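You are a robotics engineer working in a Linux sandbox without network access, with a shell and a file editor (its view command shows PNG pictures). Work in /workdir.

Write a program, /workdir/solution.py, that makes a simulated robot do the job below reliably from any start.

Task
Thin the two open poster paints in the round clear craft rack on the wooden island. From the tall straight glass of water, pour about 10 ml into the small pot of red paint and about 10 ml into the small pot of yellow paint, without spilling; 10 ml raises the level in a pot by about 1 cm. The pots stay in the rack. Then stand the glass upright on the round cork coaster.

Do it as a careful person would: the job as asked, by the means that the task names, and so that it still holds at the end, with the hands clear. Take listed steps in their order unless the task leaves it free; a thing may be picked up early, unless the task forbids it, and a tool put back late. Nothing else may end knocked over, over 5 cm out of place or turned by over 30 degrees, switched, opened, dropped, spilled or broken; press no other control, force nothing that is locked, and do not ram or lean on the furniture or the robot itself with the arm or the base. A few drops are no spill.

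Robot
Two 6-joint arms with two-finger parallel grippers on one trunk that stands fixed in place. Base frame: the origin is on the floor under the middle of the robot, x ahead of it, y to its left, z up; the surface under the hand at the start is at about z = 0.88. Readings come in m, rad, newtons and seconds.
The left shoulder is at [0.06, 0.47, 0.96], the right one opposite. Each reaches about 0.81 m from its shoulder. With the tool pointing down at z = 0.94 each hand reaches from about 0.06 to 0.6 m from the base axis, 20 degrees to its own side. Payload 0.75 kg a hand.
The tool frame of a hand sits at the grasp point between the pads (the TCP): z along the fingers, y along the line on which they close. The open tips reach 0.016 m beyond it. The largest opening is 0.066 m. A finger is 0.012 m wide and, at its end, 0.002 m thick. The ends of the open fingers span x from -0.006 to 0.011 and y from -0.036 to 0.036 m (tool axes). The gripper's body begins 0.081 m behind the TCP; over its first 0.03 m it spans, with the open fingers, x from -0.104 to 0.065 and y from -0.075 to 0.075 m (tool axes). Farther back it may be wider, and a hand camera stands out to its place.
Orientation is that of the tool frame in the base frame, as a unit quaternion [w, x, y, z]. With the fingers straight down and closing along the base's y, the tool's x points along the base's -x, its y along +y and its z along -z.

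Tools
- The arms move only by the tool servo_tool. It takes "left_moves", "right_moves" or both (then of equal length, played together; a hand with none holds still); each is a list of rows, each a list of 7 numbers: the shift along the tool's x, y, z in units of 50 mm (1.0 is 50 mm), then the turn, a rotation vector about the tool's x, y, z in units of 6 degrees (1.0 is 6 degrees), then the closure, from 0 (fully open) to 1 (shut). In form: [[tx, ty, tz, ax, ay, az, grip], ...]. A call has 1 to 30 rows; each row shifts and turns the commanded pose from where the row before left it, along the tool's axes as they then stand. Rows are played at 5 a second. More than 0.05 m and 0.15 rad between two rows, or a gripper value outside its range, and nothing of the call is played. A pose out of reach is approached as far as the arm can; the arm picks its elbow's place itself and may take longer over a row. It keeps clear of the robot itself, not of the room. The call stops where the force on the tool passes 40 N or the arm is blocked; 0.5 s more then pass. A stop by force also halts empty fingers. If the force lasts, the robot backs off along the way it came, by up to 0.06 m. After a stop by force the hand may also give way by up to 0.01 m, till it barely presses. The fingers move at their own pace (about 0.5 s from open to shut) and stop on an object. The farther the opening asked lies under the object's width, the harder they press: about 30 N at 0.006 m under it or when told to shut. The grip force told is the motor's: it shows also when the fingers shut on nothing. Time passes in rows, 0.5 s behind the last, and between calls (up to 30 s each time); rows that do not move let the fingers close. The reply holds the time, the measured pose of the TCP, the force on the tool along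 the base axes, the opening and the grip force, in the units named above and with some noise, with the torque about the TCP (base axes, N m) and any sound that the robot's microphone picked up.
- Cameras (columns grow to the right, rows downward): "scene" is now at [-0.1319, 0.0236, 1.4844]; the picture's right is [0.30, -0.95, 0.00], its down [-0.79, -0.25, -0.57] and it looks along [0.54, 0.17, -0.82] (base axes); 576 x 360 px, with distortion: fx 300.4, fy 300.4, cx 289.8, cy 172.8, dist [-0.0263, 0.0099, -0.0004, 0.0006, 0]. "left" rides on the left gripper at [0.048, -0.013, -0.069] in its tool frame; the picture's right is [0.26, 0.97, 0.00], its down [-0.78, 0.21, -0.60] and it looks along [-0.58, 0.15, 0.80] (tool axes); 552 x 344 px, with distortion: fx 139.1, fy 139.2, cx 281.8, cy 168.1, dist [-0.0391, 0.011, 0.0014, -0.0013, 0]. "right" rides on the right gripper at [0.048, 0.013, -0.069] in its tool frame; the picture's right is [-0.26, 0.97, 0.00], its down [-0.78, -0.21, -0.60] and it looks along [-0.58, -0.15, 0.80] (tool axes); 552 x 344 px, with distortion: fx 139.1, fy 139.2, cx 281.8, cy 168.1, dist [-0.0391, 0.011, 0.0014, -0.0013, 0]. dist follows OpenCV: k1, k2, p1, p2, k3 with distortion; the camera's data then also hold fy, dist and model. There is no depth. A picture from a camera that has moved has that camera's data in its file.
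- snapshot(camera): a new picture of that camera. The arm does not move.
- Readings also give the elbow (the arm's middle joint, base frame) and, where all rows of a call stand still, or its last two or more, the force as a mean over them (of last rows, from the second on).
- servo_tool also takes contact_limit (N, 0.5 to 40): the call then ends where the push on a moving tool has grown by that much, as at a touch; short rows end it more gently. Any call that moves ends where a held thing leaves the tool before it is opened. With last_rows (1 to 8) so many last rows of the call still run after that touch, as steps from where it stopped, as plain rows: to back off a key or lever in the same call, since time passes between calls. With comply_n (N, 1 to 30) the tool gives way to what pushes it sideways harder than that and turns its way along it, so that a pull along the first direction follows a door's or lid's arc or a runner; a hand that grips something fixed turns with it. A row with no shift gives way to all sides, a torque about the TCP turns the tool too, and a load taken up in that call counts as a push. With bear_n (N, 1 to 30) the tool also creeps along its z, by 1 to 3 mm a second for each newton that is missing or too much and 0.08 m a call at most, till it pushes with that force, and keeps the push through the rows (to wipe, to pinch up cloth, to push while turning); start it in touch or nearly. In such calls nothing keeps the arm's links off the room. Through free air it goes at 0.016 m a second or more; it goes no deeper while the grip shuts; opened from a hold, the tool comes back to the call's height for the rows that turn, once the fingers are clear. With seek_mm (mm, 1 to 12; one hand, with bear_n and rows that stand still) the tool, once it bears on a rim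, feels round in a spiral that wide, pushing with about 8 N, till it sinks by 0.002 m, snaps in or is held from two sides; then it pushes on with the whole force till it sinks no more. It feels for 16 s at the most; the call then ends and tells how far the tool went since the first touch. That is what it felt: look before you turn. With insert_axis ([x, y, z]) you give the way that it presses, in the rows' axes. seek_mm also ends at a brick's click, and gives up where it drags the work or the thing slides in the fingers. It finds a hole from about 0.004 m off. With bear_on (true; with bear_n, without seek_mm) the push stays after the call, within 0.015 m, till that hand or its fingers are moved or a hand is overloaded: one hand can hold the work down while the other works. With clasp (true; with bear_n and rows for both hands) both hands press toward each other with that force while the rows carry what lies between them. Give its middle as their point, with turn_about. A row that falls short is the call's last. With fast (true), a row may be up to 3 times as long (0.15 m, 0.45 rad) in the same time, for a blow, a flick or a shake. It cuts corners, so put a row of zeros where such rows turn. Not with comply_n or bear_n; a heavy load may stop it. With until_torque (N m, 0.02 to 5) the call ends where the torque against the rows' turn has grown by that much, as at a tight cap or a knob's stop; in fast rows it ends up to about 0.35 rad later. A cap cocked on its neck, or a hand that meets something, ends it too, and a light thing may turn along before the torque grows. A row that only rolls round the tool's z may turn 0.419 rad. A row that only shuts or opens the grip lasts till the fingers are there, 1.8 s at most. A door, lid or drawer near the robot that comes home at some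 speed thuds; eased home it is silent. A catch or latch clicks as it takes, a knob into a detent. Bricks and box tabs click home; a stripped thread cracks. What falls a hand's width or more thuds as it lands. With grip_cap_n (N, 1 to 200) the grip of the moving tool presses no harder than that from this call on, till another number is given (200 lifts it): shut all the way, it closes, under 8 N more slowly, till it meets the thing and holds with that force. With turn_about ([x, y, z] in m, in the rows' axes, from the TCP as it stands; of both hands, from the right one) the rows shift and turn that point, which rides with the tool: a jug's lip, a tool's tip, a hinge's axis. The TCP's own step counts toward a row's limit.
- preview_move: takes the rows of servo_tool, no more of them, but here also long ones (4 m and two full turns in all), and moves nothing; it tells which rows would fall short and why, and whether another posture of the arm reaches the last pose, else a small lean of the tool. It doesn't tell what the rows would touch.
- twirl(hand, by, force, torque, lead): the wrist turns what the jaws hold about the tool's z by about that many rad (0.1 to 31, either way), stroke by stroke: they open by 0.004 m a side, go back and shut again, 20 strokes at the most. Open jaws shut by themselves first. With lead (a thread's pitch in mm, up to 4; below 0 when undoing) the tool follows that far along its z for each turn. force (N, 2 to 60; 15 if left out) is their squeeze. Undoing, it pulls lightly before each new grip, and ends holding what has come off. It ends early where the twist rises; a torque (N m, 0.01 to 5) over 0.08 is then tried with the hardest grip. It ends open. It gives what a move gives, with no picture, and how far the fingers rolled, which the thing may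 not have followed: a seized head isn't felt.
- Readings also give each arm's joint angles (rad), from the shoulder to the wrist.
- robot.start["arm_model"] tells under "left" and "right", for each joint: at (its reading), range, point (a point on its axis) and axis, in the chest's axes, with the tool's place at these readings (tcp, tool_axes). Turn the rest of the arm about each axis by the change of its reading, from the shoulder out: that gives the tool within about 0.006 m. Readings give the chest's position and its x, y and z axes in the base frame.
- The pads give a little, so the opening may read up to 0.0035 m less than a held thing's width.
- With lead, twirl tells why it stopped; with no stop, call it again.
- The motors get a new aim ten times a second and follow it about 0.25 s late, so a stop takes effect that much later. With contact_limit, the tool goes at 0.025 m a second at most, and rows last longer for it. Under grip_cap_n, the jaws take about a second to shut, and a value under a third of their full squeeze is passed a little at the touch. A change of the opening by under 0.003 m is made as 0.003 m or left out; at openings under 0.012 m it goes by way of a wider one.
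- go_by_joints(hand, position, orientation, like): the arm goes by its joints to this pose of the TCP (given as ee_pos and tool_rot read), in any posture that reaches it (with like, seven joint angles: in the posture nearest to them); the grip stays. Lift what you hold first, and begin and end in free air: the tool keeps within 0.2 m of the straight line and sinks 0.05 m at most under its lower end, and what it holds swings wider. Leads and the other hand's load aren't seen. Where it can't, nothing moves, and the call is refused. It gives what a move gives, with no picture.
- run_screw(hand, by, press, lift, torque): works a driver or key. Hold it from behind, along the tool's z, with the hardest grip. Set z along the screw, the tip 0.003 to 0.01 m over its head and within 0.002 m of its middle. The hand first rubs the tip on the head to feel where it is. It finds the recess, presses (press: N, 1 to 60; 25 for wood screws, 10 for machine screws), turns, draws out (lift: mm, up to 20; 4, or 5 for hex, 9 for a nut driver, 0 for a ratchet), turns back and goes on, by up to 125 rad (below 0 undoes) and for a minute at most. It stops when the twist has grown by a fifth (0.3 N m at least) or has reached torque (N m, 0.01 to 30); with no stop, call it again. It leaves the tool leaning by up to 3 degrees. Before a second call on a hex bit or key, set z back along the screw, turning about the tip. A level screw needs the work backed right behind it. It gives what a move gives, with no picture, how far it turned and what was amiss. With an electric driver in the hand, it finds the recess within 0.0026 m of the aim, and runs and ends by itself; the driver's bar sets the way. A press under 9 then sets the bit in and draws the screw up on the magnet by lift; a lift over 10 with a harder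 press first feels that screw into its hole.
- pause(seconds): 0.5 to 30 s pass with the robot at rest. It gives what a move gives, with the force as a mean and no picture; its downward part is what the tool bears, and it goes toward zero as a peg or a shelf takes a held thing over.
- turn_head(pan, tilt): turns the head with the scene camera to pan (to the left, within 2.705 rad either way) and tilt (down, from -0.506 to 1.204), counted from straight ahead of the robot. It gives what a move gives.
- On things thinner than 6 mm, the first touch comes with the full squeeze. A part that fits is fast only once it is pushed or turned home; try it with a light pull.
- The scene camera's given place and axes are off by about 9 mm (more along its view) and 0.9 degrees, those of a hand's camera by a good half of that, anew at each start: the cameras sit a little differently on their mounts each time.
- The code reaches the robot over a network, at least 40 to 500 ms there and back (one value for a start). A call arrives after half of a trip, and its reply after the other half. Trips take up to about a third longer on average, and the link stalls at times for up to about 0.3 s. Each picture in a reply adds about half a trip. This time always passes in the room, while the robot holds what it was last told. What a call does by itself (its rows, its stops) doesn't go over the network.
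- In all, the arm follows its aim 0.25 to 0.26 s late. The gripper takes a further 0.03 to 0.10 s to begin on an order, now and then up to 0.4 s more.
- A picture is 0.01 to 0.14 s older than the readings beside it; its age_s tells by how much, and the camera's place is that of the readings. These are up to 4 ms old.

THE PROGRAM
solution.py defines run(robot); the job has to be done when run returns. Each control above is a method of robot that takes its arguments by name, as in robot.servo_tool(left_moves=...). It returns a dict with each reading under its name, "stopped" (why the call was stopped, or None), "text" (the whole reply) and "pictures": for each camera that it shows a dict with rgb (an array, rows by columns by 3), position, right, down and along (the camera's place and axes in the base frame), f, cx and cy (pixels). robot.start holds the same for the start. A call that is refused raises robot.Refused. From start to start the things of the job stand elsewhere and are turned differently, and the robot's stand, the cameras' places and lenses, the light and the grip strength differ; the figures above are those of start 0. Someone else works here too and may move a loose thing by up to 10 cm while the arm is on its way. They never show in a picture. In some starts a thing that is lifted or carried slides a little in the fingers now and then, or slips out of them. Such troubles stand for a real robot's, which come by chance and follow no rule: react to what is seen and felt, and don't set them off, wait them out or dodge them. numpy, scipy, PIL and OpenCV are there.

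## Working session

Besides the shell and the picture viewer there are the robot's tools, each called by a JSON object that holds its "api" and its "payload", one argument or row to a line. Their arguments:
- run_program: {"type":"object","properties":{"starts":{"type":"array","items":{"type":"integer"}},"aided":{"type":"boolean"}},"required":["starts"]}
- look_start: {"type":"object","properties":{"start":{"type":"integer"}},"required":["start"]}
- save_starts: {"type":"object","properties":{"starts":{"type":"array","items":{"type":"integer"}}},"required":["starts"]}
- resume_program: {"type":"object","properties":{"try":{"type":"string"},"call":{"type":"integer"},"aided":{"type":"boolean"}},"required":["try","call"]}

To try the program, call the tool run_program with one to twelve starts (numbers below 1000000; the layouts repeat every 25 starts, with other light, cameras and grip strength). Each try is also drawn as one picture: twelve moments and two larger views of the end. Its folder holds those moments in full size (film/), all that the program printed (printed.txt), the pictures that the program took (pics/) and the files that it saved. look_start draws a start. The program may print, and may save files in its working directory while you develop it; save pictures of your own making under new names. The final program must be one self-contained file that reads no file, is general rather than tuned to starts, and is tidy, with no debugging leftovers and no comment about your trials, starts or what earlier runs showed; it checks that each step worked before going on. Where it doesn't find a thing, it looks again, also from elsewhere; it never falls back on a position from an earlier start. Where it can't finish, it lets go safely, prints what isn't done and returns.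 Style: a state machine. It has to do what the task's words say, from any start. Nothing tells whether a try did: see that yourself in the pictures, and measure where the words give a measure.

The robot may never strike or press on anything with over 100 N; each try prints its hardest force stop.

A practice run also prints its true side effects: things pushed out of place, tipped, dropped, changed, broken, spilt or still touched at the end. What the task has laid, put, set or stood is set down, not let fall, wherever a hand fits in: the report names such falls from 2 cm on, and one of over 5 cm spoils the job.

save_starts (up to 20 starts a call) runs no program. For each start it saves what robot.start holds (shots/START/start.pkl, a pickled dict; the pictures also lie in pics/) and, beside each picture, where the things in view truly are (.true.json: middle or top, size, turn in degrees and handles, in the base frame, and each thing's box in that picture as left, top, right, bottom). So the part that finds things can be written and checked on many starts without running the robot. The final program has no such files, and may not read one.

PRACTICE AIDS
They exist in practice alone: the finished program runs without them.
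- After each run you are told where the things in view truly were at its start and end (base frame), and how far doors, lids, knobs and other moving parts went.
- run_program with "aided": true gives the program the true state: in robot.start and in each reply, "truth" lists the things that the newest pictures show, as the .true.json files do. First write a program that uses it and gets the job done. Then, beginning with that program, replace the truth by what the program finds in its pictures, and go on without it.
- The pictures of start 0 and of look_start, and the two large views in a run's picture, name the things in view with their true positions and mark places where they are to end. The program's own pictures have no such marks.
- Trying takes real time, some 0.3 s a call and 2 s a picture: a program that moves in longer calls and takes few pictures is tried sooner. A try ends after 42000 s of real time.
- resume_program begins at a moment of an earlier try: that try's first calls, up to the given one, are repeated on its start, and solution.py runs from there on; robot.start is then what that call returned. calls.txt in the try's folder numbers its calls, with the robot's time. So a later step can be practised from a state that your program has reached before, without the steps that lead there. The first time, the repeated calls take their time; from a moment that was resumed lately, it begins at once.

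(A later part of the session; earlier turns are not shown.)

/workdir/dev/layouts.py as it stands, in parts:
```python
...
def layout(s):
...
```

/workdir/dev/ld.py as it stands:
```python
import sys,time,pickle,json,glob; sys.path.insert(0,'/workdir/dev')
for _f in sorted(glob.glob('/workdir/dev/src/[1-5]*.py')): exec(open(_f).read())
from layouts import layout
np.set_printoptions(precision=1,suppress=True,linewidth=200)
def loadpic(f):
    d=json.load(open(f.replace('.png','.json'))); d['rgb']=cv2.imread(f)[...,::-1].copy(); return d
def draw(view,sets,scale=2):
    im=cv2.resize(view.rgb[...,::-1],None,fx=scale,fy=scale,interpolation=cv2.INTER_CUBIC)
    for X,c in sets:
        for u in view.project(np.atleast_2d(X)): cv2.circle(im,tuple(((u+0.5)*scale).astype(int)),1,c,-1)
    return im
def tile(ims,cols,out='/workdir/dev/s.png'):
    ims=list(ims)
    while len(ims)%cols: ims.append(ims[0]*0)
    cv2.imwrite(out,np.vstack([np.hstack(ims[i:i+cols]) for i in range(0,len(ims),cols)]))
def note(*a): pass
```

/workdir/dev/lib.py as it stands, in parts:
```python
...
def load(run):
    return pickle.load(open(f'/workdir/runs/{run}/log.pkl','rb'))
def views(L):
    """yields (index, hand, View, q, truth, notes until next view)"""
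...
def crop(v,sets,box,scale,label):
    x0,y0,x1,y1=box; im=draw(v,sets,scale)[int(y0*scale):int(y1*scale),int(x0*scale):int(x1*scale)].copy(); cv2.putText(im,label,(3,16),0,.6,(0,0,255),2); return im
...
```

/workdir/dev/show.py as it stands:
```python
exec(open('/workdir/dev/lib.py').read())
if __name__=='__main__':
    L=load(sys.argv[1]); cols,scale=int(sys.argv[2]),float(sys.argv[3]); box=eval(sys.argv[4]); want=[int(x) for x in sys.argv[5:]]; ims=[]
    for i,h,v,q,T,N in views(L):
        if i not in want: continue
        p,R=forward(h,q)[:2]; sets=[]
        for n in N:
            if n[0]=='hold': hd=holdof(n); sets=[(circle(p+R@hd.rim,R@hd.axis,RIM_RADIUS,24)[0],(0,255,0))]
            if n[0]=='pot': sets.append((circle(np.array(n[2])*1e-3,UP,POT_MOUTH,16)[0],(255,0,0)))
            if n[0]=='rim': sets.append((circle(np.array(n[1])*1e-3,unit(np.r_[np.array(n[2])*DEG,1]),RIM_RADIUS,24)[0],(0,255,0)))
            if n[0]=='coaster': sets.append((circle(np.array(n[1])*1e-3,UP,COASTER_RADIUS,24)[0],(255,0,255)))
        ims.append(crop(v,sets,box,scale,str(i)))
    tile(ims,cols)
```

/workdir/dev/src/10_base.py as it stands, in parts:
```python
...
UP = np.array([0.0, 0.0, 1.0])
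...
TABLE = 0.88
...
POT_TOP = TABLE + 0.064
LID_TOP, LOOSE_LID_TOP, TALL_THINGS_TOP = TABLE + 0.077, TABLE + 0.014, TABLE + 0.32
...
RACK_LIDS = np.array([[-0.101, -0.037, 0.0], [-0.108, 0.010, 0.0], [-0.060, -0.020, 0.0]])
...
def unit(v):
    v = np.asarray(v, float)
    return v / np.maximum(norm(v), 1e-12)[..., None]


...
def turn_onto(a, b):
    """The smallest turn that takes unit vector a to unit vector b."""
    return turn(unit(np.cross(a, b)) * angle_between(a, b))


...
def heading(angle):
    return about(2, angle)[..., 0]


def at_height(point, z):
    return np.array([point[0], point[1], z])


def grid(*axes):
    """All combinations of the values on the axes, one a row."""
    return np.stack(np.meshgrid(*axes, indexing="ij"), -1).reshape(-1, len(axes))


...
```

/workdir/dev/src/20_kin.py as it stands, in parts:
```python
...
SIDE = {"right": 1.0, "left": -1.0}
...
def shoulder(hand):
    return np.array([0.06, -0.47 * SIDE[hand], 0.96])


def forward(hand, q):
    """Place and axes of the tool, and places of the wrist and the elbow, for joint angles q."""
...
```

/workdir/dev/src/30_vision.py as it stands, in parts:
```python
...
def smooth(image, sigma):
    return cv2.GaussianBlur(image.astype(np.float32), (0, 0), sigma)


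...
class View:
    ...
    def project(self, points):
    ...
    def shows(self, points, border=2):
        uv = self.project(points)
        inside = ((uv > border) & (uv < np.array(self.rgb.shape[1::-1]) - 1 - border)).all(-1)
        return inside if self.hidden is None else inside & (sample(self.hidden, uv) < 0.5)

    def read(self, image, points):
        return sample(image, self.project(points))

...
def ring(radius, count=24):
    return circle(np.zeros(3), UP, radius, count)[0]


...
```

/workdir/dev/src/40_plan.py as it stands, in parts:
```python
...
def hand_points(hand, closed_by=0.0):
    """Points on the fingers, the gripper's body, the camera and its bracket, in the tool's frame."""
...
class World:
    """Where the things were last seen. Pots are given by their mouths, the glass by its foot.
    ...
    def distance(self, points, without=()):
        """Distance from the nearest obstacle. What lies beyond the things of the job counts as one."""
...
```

View /workdir/dev/s.png

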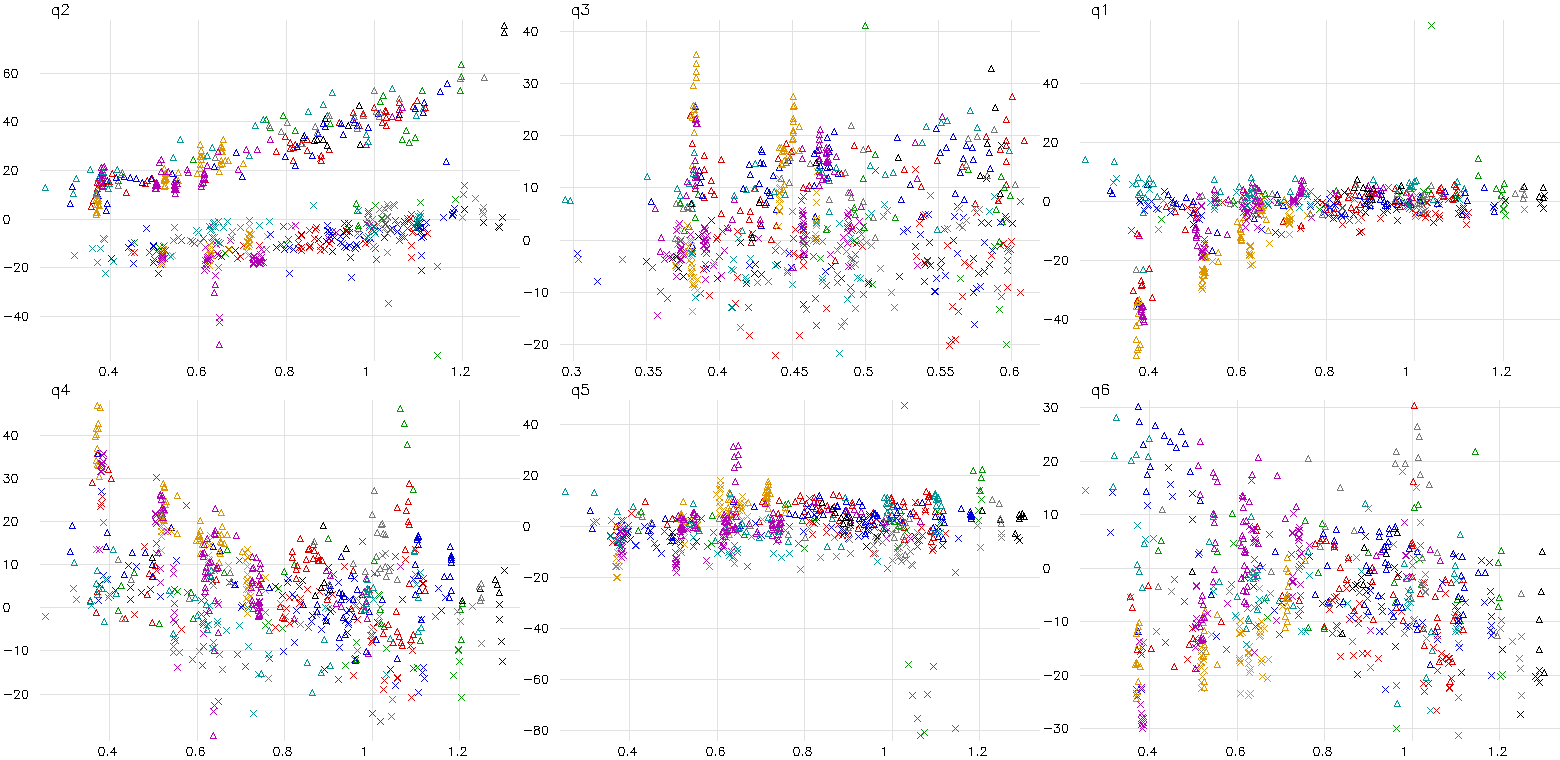

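```bash
cd /workdir; cat > dev/band2.py <<'E'
exec(open('/workdir/dev/lib.py').read())
runs=[r.split('/')[-2] for p in sys.argv[1:] for r in sorted(glob.glob(f'/workdir/runs/{p}*/log.pkl'))]
D=[]
for k,r in enumerate(runs):
    L=load(r); last={}
    for e in L:
        if e[0]=='note' and e[1][0]=='play':
            _,h,n,q,lag,gap,st=e[1]; q=np.array(q); lag=np.array(lag)
            if h in last and not st:
                p,R,w,el=forward(h,q); s=shoulder(h); d=heading(SIDE[h]*q[0]); held=gap<0.064
                D.append((k,(el-s)@d,(w-el)@d,(p-w)@d,held,*(q-last[h]),*lag))
            last[h]=q
D=np.array(D); np.set_printoptions(precision=1)
for c in (1,2):
  for sg in (1,-1):
    m=(sg*D[:,5+c]>0.002)&(np.abs(D[:,11+c])<90); d=D[m]
    A=np.column_stack([np.ones(len(d)),d[:,1:4],d[:,4]*d[:,c:4].sum(1)]); y=d[:,11+c]
    x=least_squares(lambda x:A@x-y,np.zeros(5),loss='soft_l1',f_scale=3).x; r=y-A@x
    print('q%d'%(c+1),sg,x,'mad',np.median(np.abs(r)).round(1),[np.median(r[d[:,0]==k]).round(0) for k in range(len(runs))], 'far',np.c_[d[:,1:4].sum(1)*100,r][d[:,1:4].sum(1)>0.65].T)
E
python dev/band2.py 016 017 | sed 's/np.float64//g'; grep -B22 -m1 TROUBLE runs/017_start2/say.txt | cut -c1-175
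```

```text
q2 1 [-19.1  32.9  13.1  -4.6  12.6] mad 2.9 [(-1.0), (4.0), (-1.0), (0.0), (-2.0), (4.0), (-1.0), (3.0)] far [[65.5 66.1 65.6 67.  69.1 70.5 70.4 70.6 65.5 66.5 66.5 66.4]
 [ 8.3 13.9 10.2  3.7 -2.3 -4.4 -4.8 -1.   7.8  2.5  0.9  3.8]]
q2 -1 [-0.7 95.7 48.6 13.5 23.2] mad 3.4 [(-1.0), (2.0), (-2.0), (0.0), (-2.0), (6.0), (2.0), (3.0)] far [[65.5 65.5 65.5 70.6 70.6 66.5]
 [10.8  6.1  0.5 22.5 19.4  3.4]]
q3 1 [ -6.4 -33.6  25.8  19.9   1.1] mad 3.3 [(-1.0), (-5.0), (-2.0), (1.0), (0.0), (-1.0), (5.0), (3.0)] far [[ 65.5  66.1  65.6  65.6  65.5  67.   69.1  70.4  65.5  66.5  66.5  66.4  66.4]
 [  0.7 -16.7  -7.4  -9.9  -5.8   6.1  21.7  16.1  10.2  10.5   8.4   7.7  10.9]]
q3 -1 [ -7.9 -31.6  86.5   4.8   4.5] mad 3.6 [(-1.0), (-6.0), (-0.0), (4.0), (-1.0), (0.0), (2.0), (-1.0)] far [[ 65.5  65.5  65.5  70.5  70.4  70.6  70.6  70.9  66.5]
 [-13.4  -9.7  -3.3  13.9   1.6   7.5  21.6  -2.7   8.1]]
  57.0  116 #109 pot red [412.079 251.778 941.54 ] [2.726 3.852] 0.439
  57.0  116 #110 miss [ 3.824 -2.252 25.995]
  58.9  143 #112 play left 4 [ 1.005  0.147  2.241 -1.494  1.344 -1.845] [-1.204 -9.097 -6.956 17.91  -0.148  7.531] 0.059 None
  58.9  145 #115 hold [ 34.805   0.518 -11.104] [ 56.292   0.621 -10.661] 0.548
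  58.9  146 #116 pot red [411.451 252.574 941.19 ] [1.019 3.743] 0.455
  58.9  146 #117 miss [ 0.154 -2.499  8.792]
  60.7  165 #119 play left 3 [ 0.998  0.161  2.258 -1.506  1.332 -1.805] [  4.247 -10.534  -9.781  22.927  -1.263  -1.641] 0.059 None
  60.7  167 #122 hold [ 34.784   0.529 -11.179] [ 56.287   0.656 -10.686] 0.554
  60.7  167 #123 pot red [413.496 252.387 935.57 ] [-5.302  4.435] 0.409
  60.7  167 #124 miss [-1.654 -0.356  6.876]
  62.4  196 #126 play left 3 [ 0.991  0.164  2.272 -1.531  1.33  -1.766] [  4.846 -23.345  -5.335  17.117  10.642 -15.764] 0.059 None
  63.6  214 #128 play left 3 [ 0.986  0.164  2.269 -1.532  1.325 -1.747] [  0.445 -36.156   6.111   2.307  17.546 -10.887] 0.059 None
  63.6  216 #131 hold [ 34.693   0.56  -11.213] [ 56.304   0.882 -10.577] 0.541
  63.6  216 #132 pot red [416.775 253.148 936.98 ] [-2.272  4.818] 0.439
  63.6  216 #133 miss [-2.607  0.877  4.839]
  65.3  232 #135 play left 3 [ 0.981  0.169  2.258 -1.536  1.312 -1.74 ] [  3.709 -40.242  -2.136   9.321  24.3    -6.852] 0.059 None
  66.5  237 #137 play left 3 [ 0.974  0.171  2.264 -1.55   1.309 -1.74 ] [ -0.027 -42.328 -14.383  -5.664  28.054   7.182] 0.059 None
  66.5  239 #140 hold [ 34.732   0.406 -11.072] [ 56.289   0.472 -10.682] 0.545
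  66.5  239 #141 pot red [419.905 251.56  937.464] [-2.185  4.367] 0.455
  66.5  239 #142 miss [-1.418  0.87   3.176]
  68.2  245 #144 play left 3 [ 0.972  0.169  2.26  -1.546  1.304 -1.752] [  0.368 -51.62    0.415 -21.614  31.788   4.604] 0.059 None
  69.6  250 #146 play left 3 [ 0.972  0.168  2.251 -1.531  1.304 -1.761] [  0.762 -61.911  -3.788 -14.563  35.522 -16.974] 0.059 stopped in row 3 (left hand): the force on the
  69.6  250 #147 TROUBLE the left arm was stopped (stopped in row 3 (left hand): the force on the tool passed its limit at 40 N (the readings are from after the stop); the com
```

```bash
cd /workdir; grep -v " play \| route \|hold" runs/017_start2/say.txt | cut -c1-130 | sed -n '3,75p' | grep -v "STATE\|stance"; python dev/ev.py 017_start2 85 142
```

```text
  11.7   10 #10 glass [0.401 0.025 0.88 ] 1.065
  11.7   10 #11 coaster from head [ 0.589 -0.078  0.886] 0.554
  11.7   11 #13 pourer red {'right': -1, 'left': np.float64(0.005857544108879128)}
  11.7   12 #15 pourer yellow {'right': np.float64(0.004203810443468716), 'left': np.float64(0.007970691755231157)}
  23.9   21 #23 mount left [ 44.66   -8.558 -67.068]
  23.9   22 #25 sight [-10.862 -20.062   7.717] [-4.048  3.778] 0.645 True
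  27.1   26 #32 rim [ 380.773    7.388 1032.307] [-2.476  4.008] 0.461 True
  29.4   28 #37 rim [ 381.552    7.009 1029.95 ] [-1.193  3.263] 0.493 True
  29.4   28 #38 aside [-2.031  0.346 41.106]
  31.0   30 #43 rim [ 380.4      8.027 1031.36 ] [-1.995  3.497] 0.525 True
  31.0   30 #44 aside [-1.517 -1.648 26.288]
  31.0   31 #47 rim [ 380.211    8.042 1031.417] [-1.853  3.565] 0.525 True
  31.0   31 #48 aside [-1.508 -1.651 26.012]
  31.0   32 #51 rim [ 379.922    7.894 1031.493] [-1.885  3.47 ] 0.527 True
  31.0   32 #52 aside [-1.496 -1.524 25.686]
  31.0   33 #55 rim [ 380.133    7.998 1031.468] [-1.928  3.544] 0.531 True
  31.0   33 #56 aside [-1.479 -1.619 25.896]
  33.0   35 #61 rim [ 382.777    9.391 1032.674] [-1.785  3.617] 0.538 True
  33.0   35 #62 aside [-2.005 -1.229 16.033]
  35.0   38 #67 rim [ 383.284   12.814 1032.154] [-2.543  4.486] 0.572 True
  35.0   38 #68 aside [ 0.04  -3.015 -2.195]
  42.4   51 #86 way -72.0 80.0 0.017 1.0 3.284
  50.0   63 #95 sight pot [6.551 2.932 4.931] 0.394
  50.0   64 #96 way -72.0 80.0 0.017 1.0 3.298
  54.1   79 #102 pot red [415.201 249.24  940.963] [1.425 3.899] 0.485
  54.1   79 #103 miss [-15.151  -9.153  69.92 ]
  57.0  116 #109 pot red [412.079 251.778 941.54 ] [2.726 3.852] 0.439
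  57.0  116 #110 miss [ 3.824 -2.252 25.995]
  58.9  146 #116 pot red [411.451 252.574 941.19 ] [1.019 3.743] 0.455
  58.9  146 #117 miss [ 0.154 -2.499  8.792]
  60.7  167 #123 pot red [413.496 252.387 935.57 ] [-5.302  4.435] 0.409
  60.7  167 #124 miss [-1.654 -0.356  6.876]
  63.6  216 #132 pot red [416.775 253.148 936.98 ] [-2.272  4.818] 0.439
  63.6  216 #133 miss [-2.607  0.877  4.839]
  66.5  239 #141 pot red [419.905 251.56  937.464] [-2.185  4.367] 0.455
  66.5  239 #142 miss [-1.418  0.87   3.176]
  69.6  250 #147 TROUBLE the left arm was stopped (stopped in row 3 (left hand): the force on the tool passed its limit at 40 N (t
  74.6  265 #158 way -76.0 80.0 0.017 1.0 3.062
  76.6  270 #165 sight pot [ 18.741  -4.596 -24.095] 0.379
  76.6  271 #166 way -76.0 80.0 0.017 1.0 3.084
  81.7  281 #172 pot red [418.729 247.544 941.458] [1.618 3.233] 0.424
  81.7  281 #173 miss [ 0.054 -8.598 45.717]
  83.6  301 #179 pot red [417.619 248.116 942.859] [4.723 2.827] 0.5
  83.6  301 #180 miss [ 1.814 -1.393 24.418]
  85.3  325 #186 pot red [419.05  248.515 937.532] [-1.014  3.81 ] 0.409
  85.3  325 #187 miss [-1.721 -0.965 14.629]
  88.2  367 #195 pot red [419.311 249.711 937.672] [-2.088  4.422] 0.424
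  88.2  367 #196 miss [ 0.307 -1.115  4.192]
  91.1  420 #204 pot red [418.695 249.652 938.136] [-1.424  4.297] 0.439
  91.1  420 #205 miss [ 0.695 -0.801  3.166]
  94.0  467 #213 pot red [418.583 250.326 938.754] [-1.875  4.871] 0.455
  94.0  467 #214 miss [ 1.392 -0.879  2.128]
  94.0  478 #218 dry red 62.04 [-0.768  4.188]
  99.3  534 #225 relay [0.409 0.011 0.862] 0.026 35
 113.8  558 #242 lower [-0.833 -0.627 18.211]
 115.0  560 #245 lower [ 0.229 -0.378 18.183]
 120.7  578 #252 rim [ 408.244   16.084 1028.248] [0.848 2.796] 0.481 True
 136.5  600 #263 rack 0.544 0.448 0.288 0.0
 136.5  600 #264 glass [0.436 0.033 0.88 ] 0.948
 136.5  600 #265 coaster from head [ 0.588 -0.078  0.886] 0.576
  93 l rim [34.7 -0.7 -9.7] ax [ 56.2  -0.3 -11.1] seen 0.58 tilt 53.8 true 59 dc [ -0.1 -11.6  -0.7]
 100 l rim [ 34.7   0.1 -10.6] ax [ 56.2   0.2 -11. ] seen 0.58 tilt 62.4 true 67 dc [ -1.9 -12.5  -3.4] pot [  1.2 -18.8  -3. ] 0.48
 107 l rim [34.4 -0.7 -8.9] ax [ 56.2  -0.1 -11.3] seen 0.56 tilt 60.7 true 65 dc [ -0.8 -11.2  -4.3] pot [ -1.9 -16.2  -2.5] 0.44
 114 l rim [ 34.8   0.5 -11.1] ax [ 56.3   0.6 -10.7] seen 0.55 tilt 60.7 true 65 dc [ -3.8 -12.7  -4.3] pot [ -2.5 -15.4  -2.8] 0.46
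 121 l rim [ 34.8   0.5 -11.2] ax [ 56.3   0.7 -10.7] seen 0.55 tilt 60.1 true 64 dc [ -3.4 -12.9  -5. ] pot [ -0.5 -15.6  -8.4] 0.41
 130 l rim [ 34.7   0.6 -11.2] ax [ 56.3   0.9 -10.6] seen 0.54 tilt 58.1 true 62 dc [ -3.2 -12.8  -4.4] pot [ -0.2 -15.9  -7. ] 0.44
 139 l rim [ 34.7   0.4 -11.1] ax [ 56.3   0.5 -10.7] seen 0.55 tilt 57.3 true 61 dc [ -3.7 -13.3  -6.2] pot [ -2.1 -15.4  -6.5] 0.46
```

View /workdir/dev/s.png

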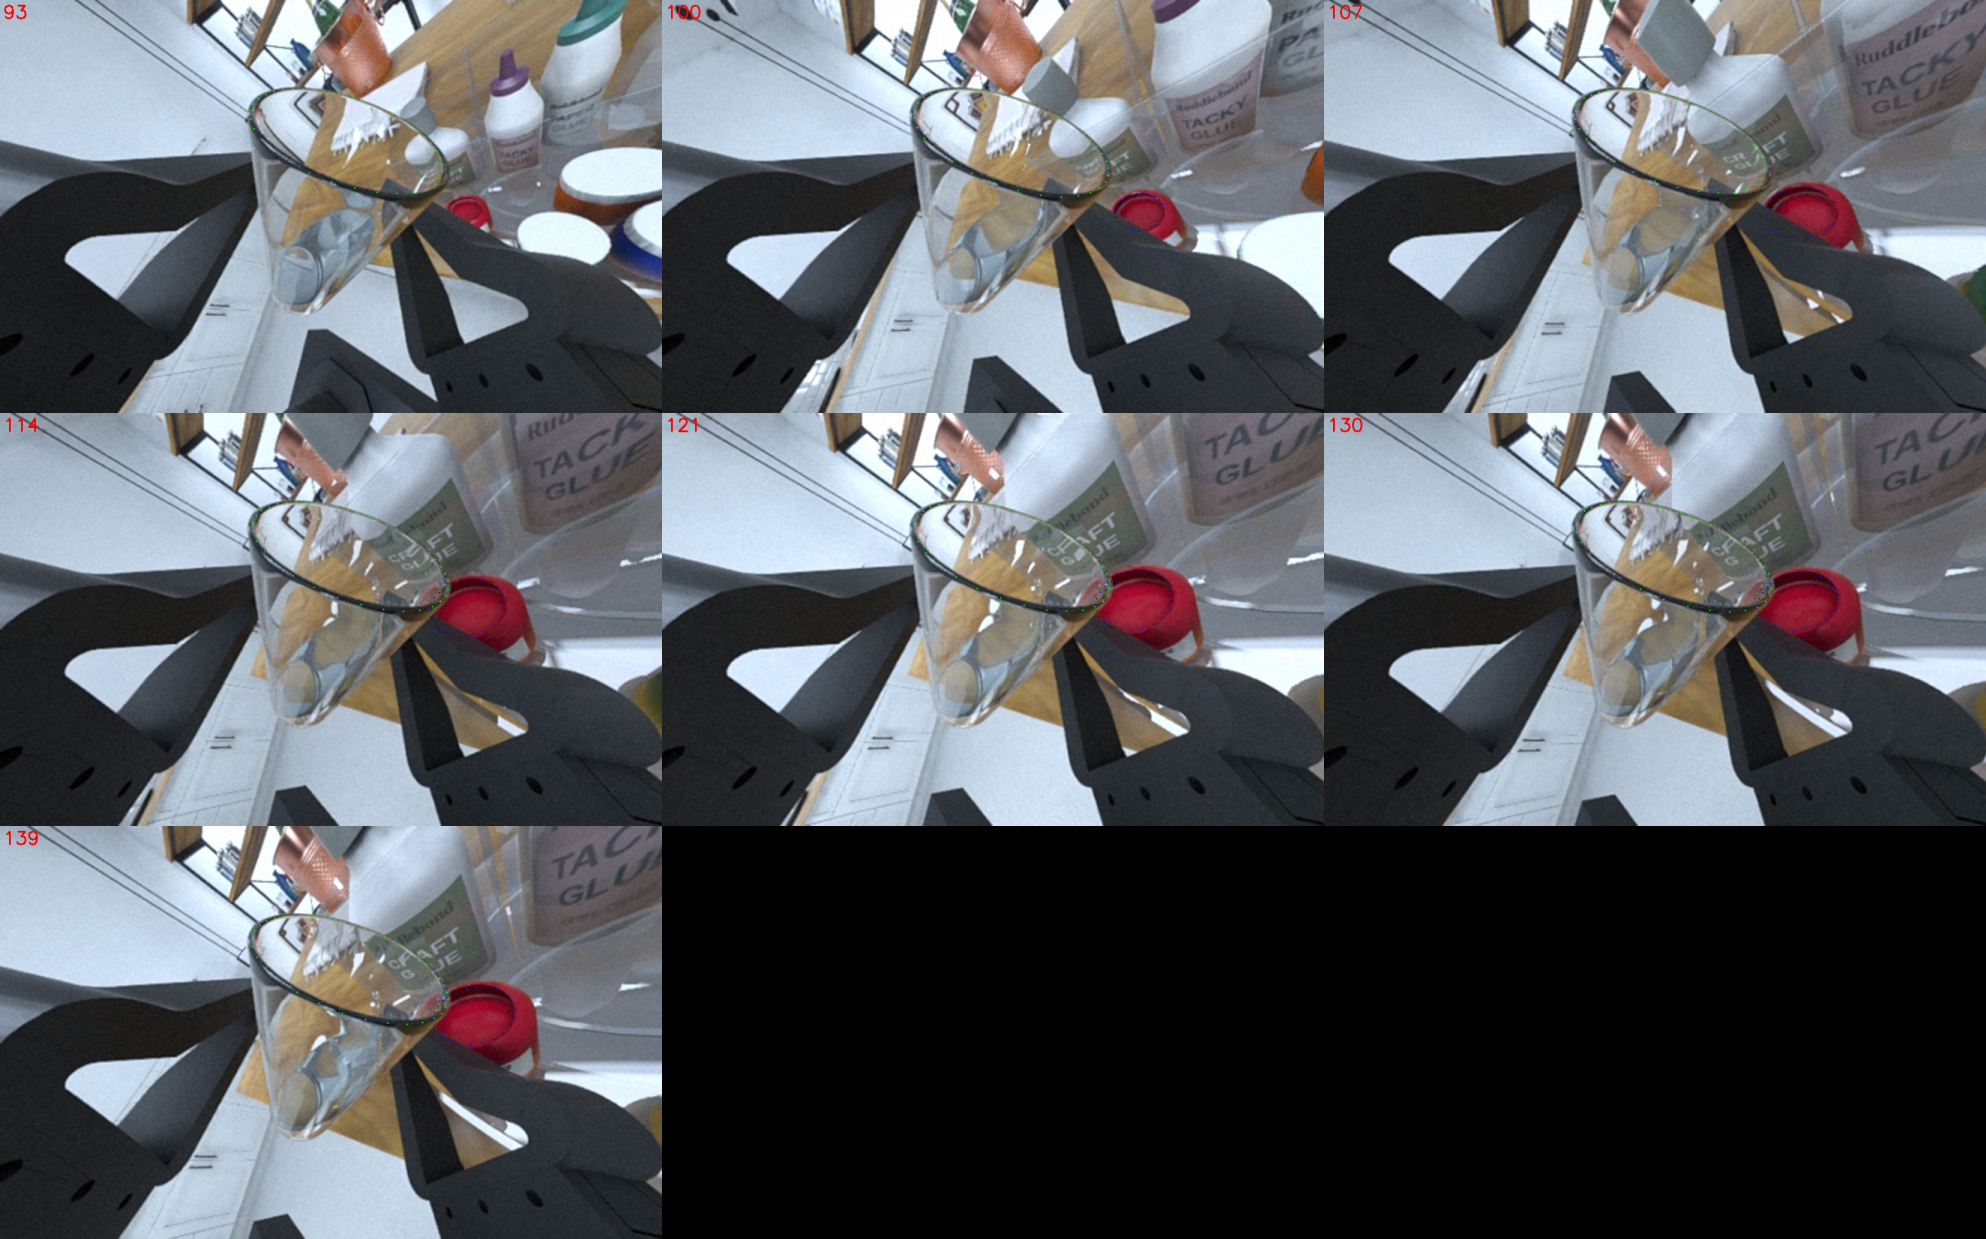

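```bash
cd /workdir; cat dev/plantest.py; cat dev/layouts.py | head -30; cat > dev/contact.py <<'E'
exec(open('/workdir/dev/lib.py').read())
L=load('017_start2')
w=World({'red':np.array([0.414,0.268,POT_TOP]),'yellow':np.array([0.412,0.12,POT_TOP])},0.0)
for i,h,v,q,T,N in views(L):
    if i not in (107,114,121,130,139): continue
    p,R=forward(h,q)[:2]; n=[n for n in N if n[0]=='pot'][0]; m=np.array(n[2])*1e-3
    C=turn_onto(unit([-0.02,0.07,1]),UP)
    pts=hand_points(h,3); X=(p+pts@R.T-m)@C.T+w.pots['red']; d=w.distance(X,('red',)); k=np.argsort(d)[:3]
    X0=(p+pts@R.T-m)+w.pots['red']; d0=w.distance(X0,('red',))
    print(i,'uncorrected',d0.min()*1e3,[(pts[j]*1e3,round(d[j]*1e3,1),(X[j]-w.pivot)*1e3) for j in k[:2]])
E
python dev/contact.py | sed 's/np.float64//g;s/array//g'
```

```text
exec(open('/workdir/dev/ld.py').read())
for s in range(25):
    L=layout(s); w=World({c:at_height(L[c],POT_TOP) for c in('red','yellow')},0); G=at_height(L['glass'],TABLE); w.coaster=at_height(L['coaster'],COASTER_TOP)
    out=[]; t=time.time()
    for h,c in(('right','red'),('left','red'),('right','yellow'),('left','yellow')):
        P=plan_pours(w,h,USUAL_HOLD,c)
        out.append('%s%s '%(h[0],c[0])+('%4d %3d %2d %+d %4.1f'%(P[0].azimuth/DEG,P[0].spin/DEG,P[0].height*1e3,P[0].flip,P[0].score*1e3) if P else ' '*19))
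    for h,f in(('right',G),('left',G),('right',w.coaster)):
        S=plan_stances(w,h,USUAL_HOLD,f)
        out.append(h[0]+' '+('%4d %+d %4.1f n%2d'%(S[0].azimuth/DEG,S[0].flip,S[0].score*1e3,len(S)) if S else ' '*16))
    print('%2d'%s,'|'.join(out),'G',np.round(G[:2]*100).astype(int),'pv',np.round(w.pivot[:2]*100).astype(int))
import json,glob,numpy as np
def layout(s):
    T=[]
    for f in glob.glob(f'/workdir/shots/{s}/pics/*.true.json'): T+=json.load(open(f))['things']
    def all_(n):
        out=[]
        for t in T:
            if t['name']==n and not any(np.allclose(t['centre'],o) for o in out): out.append(np.array(t['centre']))
        return out
    pots=all_('poster paint pot'); lids=[l for l in all_('paint pot lid') if l[2]>0.93]
    op=[p for p in pots if not any(np.linalg.norm(p[:2]-l[:2])<0.01 for l in lids)]
    op.sort(key=lambda p:p[1])
    g=all_('tall glass'); c=all_('coaster')
    return dict(yellow=op[0] if op else None,red=op[-1] if len(op)>1 else None,glass=g[0] if g else None,coaster=c[0] if c else None,loose=[l for l in all_('paint pot lid') if l[2]<0.9],all=T)
if __name__=='__main__':
    for s in range(25):
        L=layout(s); R=np.array([0.06,-0.47]); Lf=np.array([0.06,0.47])
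        print(s,' '.join('%s %s R%.2f L%.2f |'%(k[0],np.round(L[k][:2],3),np.linalg.norm(L[k][:2]-R),np.linalg.norm(L[k][:2]-Lf)) if L[k] is not None else k+' ?' for k in('yellow','red','glass','coaster')))
    names={}
    for s in range(25):
        for t in layout(s)['all']: names.setdefault(t['name'],set()).add(s)
    for n in names: print(n,len(names[n]))
107 uncorrected 16.519970628061706 [(([ 15.,  75., -72.]), (14.9), ([-135.8,   30.1,   82.8])), (([ 9., 33., 16.]), (25.4), ([-63.4,  93.3, 100.5]))]
114 uncorrected 15.619464973176308 [(([ 24.,  55., -45.]), (16.2), ([-111.7,   45.7,   82.1])), (([ 15.,  75., -72.]), (16.4), ([-139. ,   31.4,   66. ]))]
121 uncorrected 14.91131401713418 [(([ 15.,  75., -72.]), (15.3), ([-140.8,   34.3,   64.1])), (([-14.,  47., -20.]), (17.2), ([-110.6,   92.8,   66.3]))]
130 uncorrected 12.604644392018166 [(([ 15.,  75., -72.]), (14.0), ([-140.1,   34.9,   62.9])), (([-14.,  47., -20.]), (14.9), ([-109.9,   93.3,   64. ]))]
139 uncorrected 10.668804430034898 [(([ 15.,  75., -72.]), (12.4), ([-139.2,   35.6,   61.5])), (([-14.,  47., -20.]), (13.0), ([-108.4,   93.7,   62.3]))]
```

```bash
cd /workdir; ls runs/017_start2/film; python - <<'E'
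exec(open('/workdir/dev/lib.py').read())
seen=set()
for t in layout(2)['all']:
    if t['name'] not in seen and ('turnt' in t['name'] or 'pot' in t['name']): seen.add(t['name']); print({k:v for k,v in t.items() if k!='box'})
L=load('017_start2')
for i,e in enumerate(L):
    if e[0]=='servo_tool' and 95<i<150: print(i,e[2]['left_ft_force'],e[2]['left_ft_torque'],e[2]['left_ee_pos'],[ (t['name'][:9],t['centre']) for t in e[2].get('truth',[]) if 'turnt' in t['name']][:1])
E
python dev/show.py 017_start2 2 1.7 "(0,0,552,344)" 107 139
```

```text
00_0s.png
01_29s.png
02_57s.png
03_93s.png
04_136s.png
05_163s.png
06_230s.png
07_271s.png
08_366s.png
09_475s.png
10_516s.png
11_567s.png
{'name': 'poster paint pot', 'centre': [0.414, 0.268, 0.92], 'size': [0.041, 0.041, 0.047], 'yaw': 80.0, 'tilt': 0, 'foot_top_z': [0.897, 0.944]}
{'name': 'paint pot lid', 'centre': [0.388, 0.163, 0.951], 'size': [0.039, 0.039, 0.013], 'yaw': -90.0, 'tilt': 0, 'foot_top_z': [0.944, 0.957]}
96 [-1.5, -1.4, 1.7] [-0.07, -0.05, 0.4] [0.3881, 0.2863, 1.0486] [('craft tur', [0.503, 0.194, 0.928])]
103 [-2.0, -2.1, 3.3] [-0.04, -0.11, 0.4] [0.4035, 0.2953, 1.0043] [('craft tur', [0.503, 0.194, 0.928])]
110 [1.3, -1.4, 2.3] [-0.11, -0.1, 0.28] [0.3995, 0.297, 0.9863] [('craft tur', [0.503, 0.194, 0.928])]
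117 [-1.5, -2.9, 2.0] [-0.06, -0.19, 0.39] [0.3999, 0.3001, 0.978] [('craft tur', [0.503, 0.194, 0.928])]
124 [-9.7, 4.6, 11.7] [-0.18, 0.39, -0.19] [0.4014, 0.3024, 0.9767] [('craft tur', [0.503, 0.194, 0.928])]
126 [-15.9, 14.9, 15.7] [-0.11, 0.37, -0.31] [0.4029, 0.3021, 0.9764] [('craft tur', [0.505, 0.193, 0.928])]
133 [-16.6, 13.9, 20.2] [-0.27, 0.51, -0.15] [0.4062, 0.3, 0.9759] [('craft tur', [0.508, 0.191, 0.928])]
135 [-9.2, 0.4, 26.6] [-0.77, 1.07, -0.24] [0.4078, 0.3009, 0.9759] [('craft tur', [0.508, 0.191, 0.928])]
142 [-16.0, 10.1, 27.8] [-0.68, 1.0, -0.54] [0.4083, 0.3007, 0.9756] [('craft tur', [0.509, 0.191, 0.928])]
144 [-3.5, 3.3, 1.2] [-0.53, 0.52, -0.64] [0.4084, 0.3011, 0.976] [('craft tur', [0.509, 0.191, 0.928])]
148 [0.8, -0.8, -13.7] [-0.07, -0.31, 0.05] [0.4069, 0.3004, 0.9788] [('craft tur', [0.51, 0.191, 0.928])]
```

View /workdir/dev/s.png

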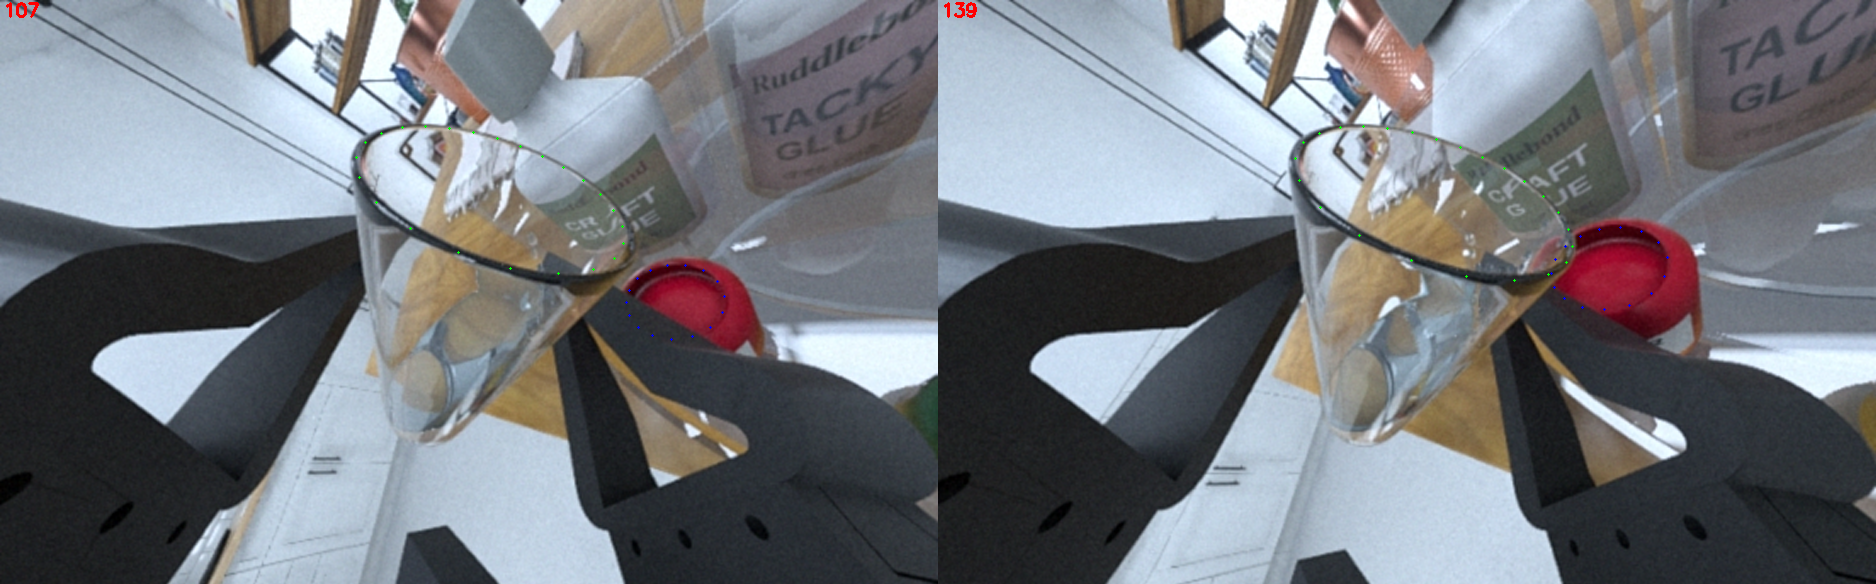

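```bash
cd /workdir; python - <<'E'
exec(open('/workdir/dev/lib.py').read())
L=load('017_start2'); seen=set()
for e in L:
    if e[0] in('servo_tool','snapshot'):
        for t in e[2].get('truth',[]):
            if 'turnt' in t['name'] and t['name'] not in seen: seen.add(t['name']); print({k:v for k,v in t.items() if k!='box'})
for r in ('017_start2','017_start0','017_start22','017_start9'):
  for i,h,v,q,T,N in views(load(r)):
    if any(n[0]=='sight' for n in N): print(r,i,h,v.place,v.axes[2]*10)
E
ls runs/*/pics | head -0; ls runs | head -40 | tr '\n' ' '
```

```text
{'name': 'craft turntable', 'centre': [0.503, 0.194, 0.928], 'handles': [[0.352, 0.2, 0.93]], 'moves': 'turns', 'axis': [0.0, 0.0, 1.0], 'pivot': [0.489, 0.2, 0.892], 'now': -0.0, 'shut_open': [0.0, 360.0]}
{'name': 'turntable base', 'centre': [0.489, 0.2, 0.885], 'size': [0.188, 0.188, 0.011], 'yaw': -90.0, 'tilt': 0, 'foot_top_z': [0.88, 0.891]}
017_start2 24 left [0.2 0.  1.2] [ 2.6 -1.5 -9.5]
017_start2 276 right [ 0.3 -0.1  1.2] [ 1.2  2.7 -9.6]
017_start2 300 right [ 0.3 -0.1  1.2] [ 1.3  2.6 -9.6]
017_start2 339 right [ 0.3 -0.1  1.2] [ 1.3  2.6 -9.6]
017_start2 378 right [ 0.3 -0.1  1.2] [ 1.3  2.6 -9.6]
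017_start2 417 right [ 0.3 -0.1  1.2] [ 1.3  2.6 -9.6]
017_start2 456 right [ 0.3 -0.1  1.2] [ 1.2  2.7 -9.6]
017_start2 495 right [ 0.3 -0.1  1.2] [ 1.3  2.6 -9.6]
017_start2 534 right [ 0.3 -0.1  1.2] [ 1.3  2.6 -9.6]
017_start2 573 right [ 0.3 -0.1  1.2] [ 1.3  2.6 -9.6]
017_start2 612 right [ 0.3 -0.1  1.2] [ 1.3  2.6 -9.6]
017_start2 651 right [ 0.3 -0.1  1.2] [ 1.3  2.6 -9.6]
017_start0 24 left [ 0.2 -0.   1.2] [ 2.1 -2.1 -9.6]
017_start0 219 left [0.2 0.  1.2] [ 1.8 -2.2 -9.6]
017_start0 405 right [ 0.4 -0.2  1.2] [-1.9  1.8 -9.7]
017_start22 24 left [ 0.3 -0.   1.1] [ 6.9  0.4 -7.3]
017_start22 223 right [ 0.4 -0.1  1.2] [-1.9  2.1 -9.6]
017_start22 247 right [ 0.4 -0.1  1.2] [-1.9  2.  -9.6]
017_start9 24 right [ 0.4 -0.2  1.2] [ 1.7  2.4 -9.6]
003_start4 004_start9 005_start14 005_start17 005_start3 005_start4 005_start6 005_start9 006_start9 007_start9 008_start9 009_start9 010_start14 010_start16 010_start9 011_start9 012_start9 013_start9 014_start9 015_start9 016_start0 016_start9 017_start0 017_start1 017_start2 017_start22 017_start3 017_start9 
```

```bash
cd /workdir; cat > dev/rackov.py <<'E'
exec(open('/workdir/dev/lib.py').read())
ims=[]
for r,s in (('017_start2',2),('017_start0',0),('017_start22',22),('017_start9',9)):
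  Y=layout(s); w=World({c:at_height(Y[c],POT_TOP) for c in('red','yellow')},0)
  for i,h,v,q,T,N in views(load(r)):
    if any(n[0]=='sight' for n in N) and i<300 and len(ims)<4 and (i>100 or s!=2):
        # align by the four/five lids
        white=smooth(v.rgb,0.6).min(2); lids=np.array([at_height(w.pivot+l,LID_TOP) for l in RACK_LIDS])
        sh=grid(*[np.arange(-0.03,0.031,0.002)]*2,np.arange(-0.012,0.013,0.003)); sc=[]
        P=lids[None,:,None]+sh[:,None,None]; sc=(v.read(white,P+ring(0.017))-v.read(white,P+ring(0.022))).mean((1,2)); d=sh[sc.argmax()]
        sets=[(np.vstack([l+ring(0.0195) for l in lids])+d,(255,0,0))]+[(at_height(w.pivot,TABLE+z)+d+ring(0.139,60),c) for z,c in((0.012,(255,255,0)),(0.05,(0,255,0)),(0.07,(0,0,255)))]
        c=v.project(at_height(w.pivot+[-0.09,0,0],0.93)+d); x0=int(np.clip(c[0]-110,0,552-220)); y0=int(np.clip(c[1]-70,0,344-140))
        ims.append(crop(v,sets,(x0,y0,x0+220,y0+140),4,r+' %d'%i)); break
tile(ims,2)
E
python dev/rackov.py
```

```text
(no output)
```

View /workdir/dev/s.png

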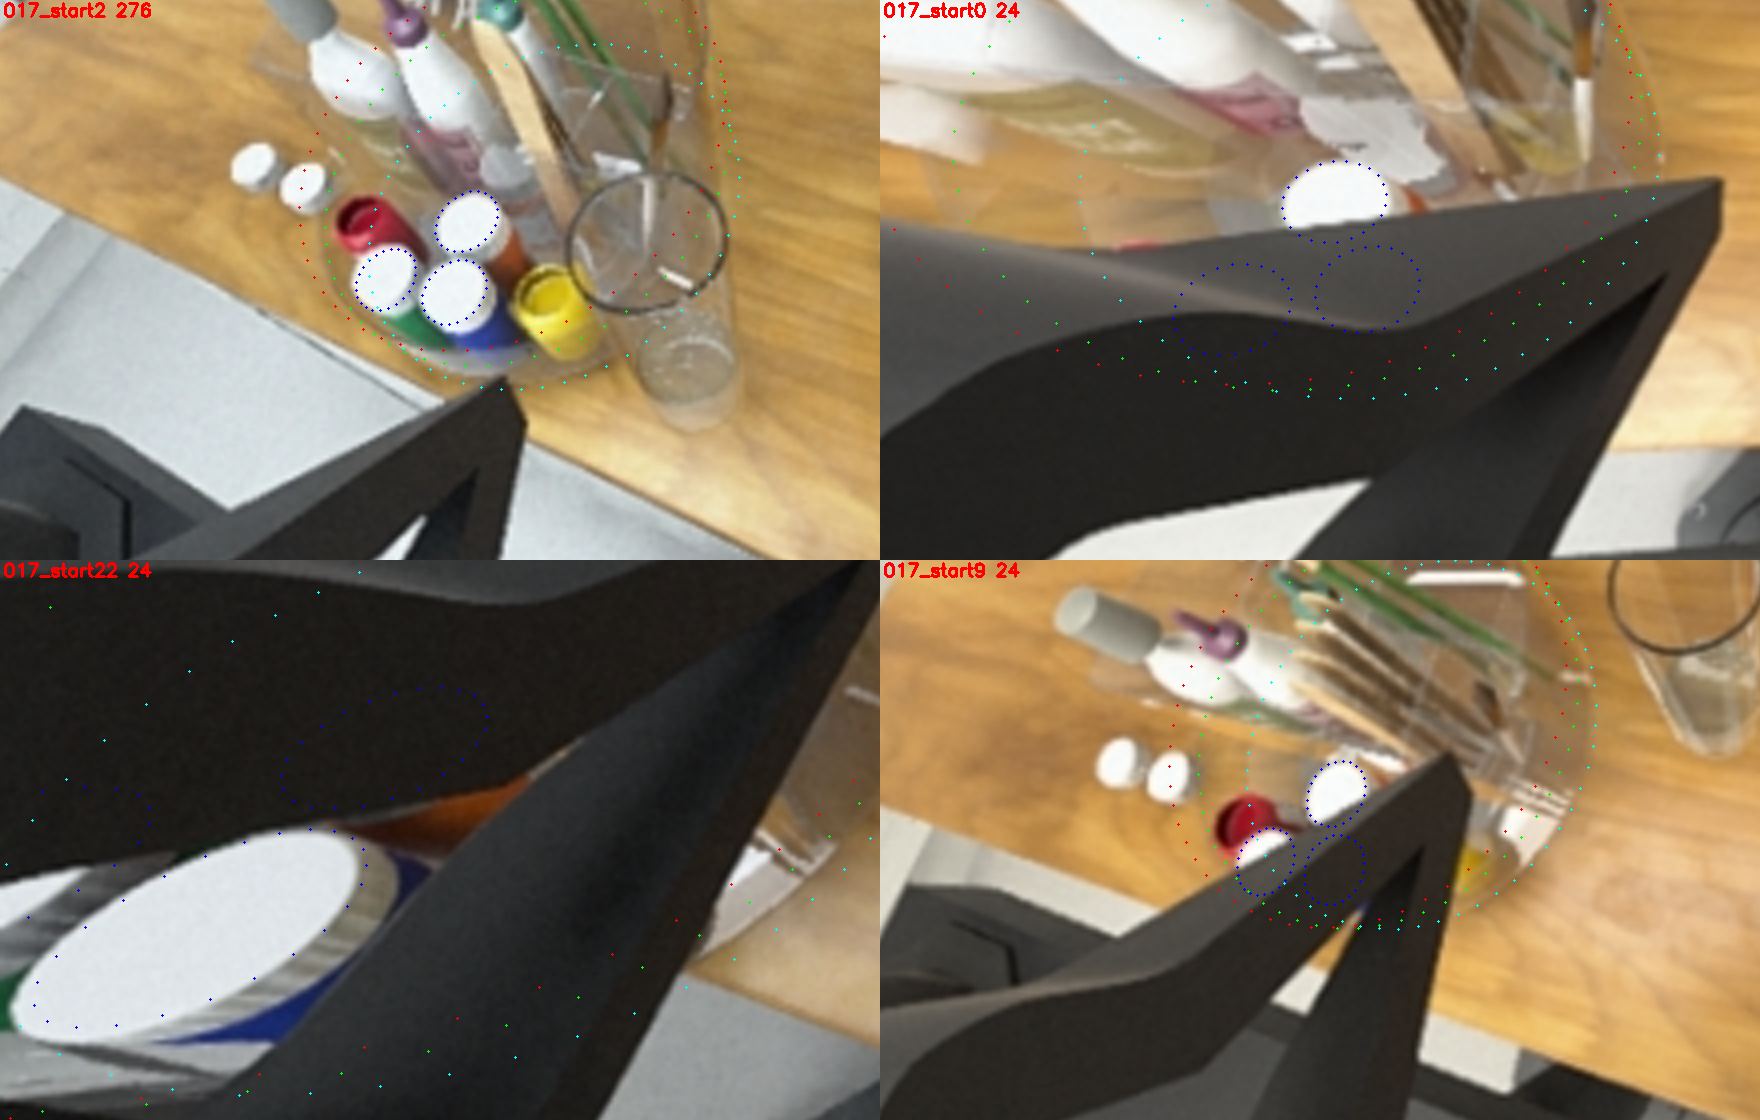

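```bash
cd /workdir; cat > dev/rackov2.py <<'E'
exec(open('/workdir/dev/lib.py').read())
ims=[]
for r,s in (('017_start0',0),('017_start22',22),('017_start9',9)):
  Y=layout(s); w=World({c:at_height(Y[c],POT_TOP) for c in('red','yellow')},0); last=None
  for i,h,v,q,T,N in views(load(r)):
    P=[n for n in N if n[0]=='pot' and n[4]>0.35]
    if P and P[0][1]!=last:
        last=P[0][1]; d=np.array(P[0][2])*1e-3-w.pots[last]
        sets=[]
        for z,c in((0.012,(255,255,0)),(0.05,(0,255,0)),(0.065,(0,0,255))):
            X=at_height(w.pivot,TABLE+z)+d+ring(0.139,120); sets.append((X[((X-v.place)@v.axes[2]>0.02)&v.shows(X)],c))
        c=v.project(w.pots[last]+d); x0=int(np.clip(c[0]-100,0,552-200)); y0=int(np.clip(c[1]-80,0,344-160))
        ims.append(crop(v,sets,(x0,y0,x0+200,y0+160),3,r+' %d'%i))
tile(ims,3)
E
python dev/rackov2.py
```

```text
(no output)
```

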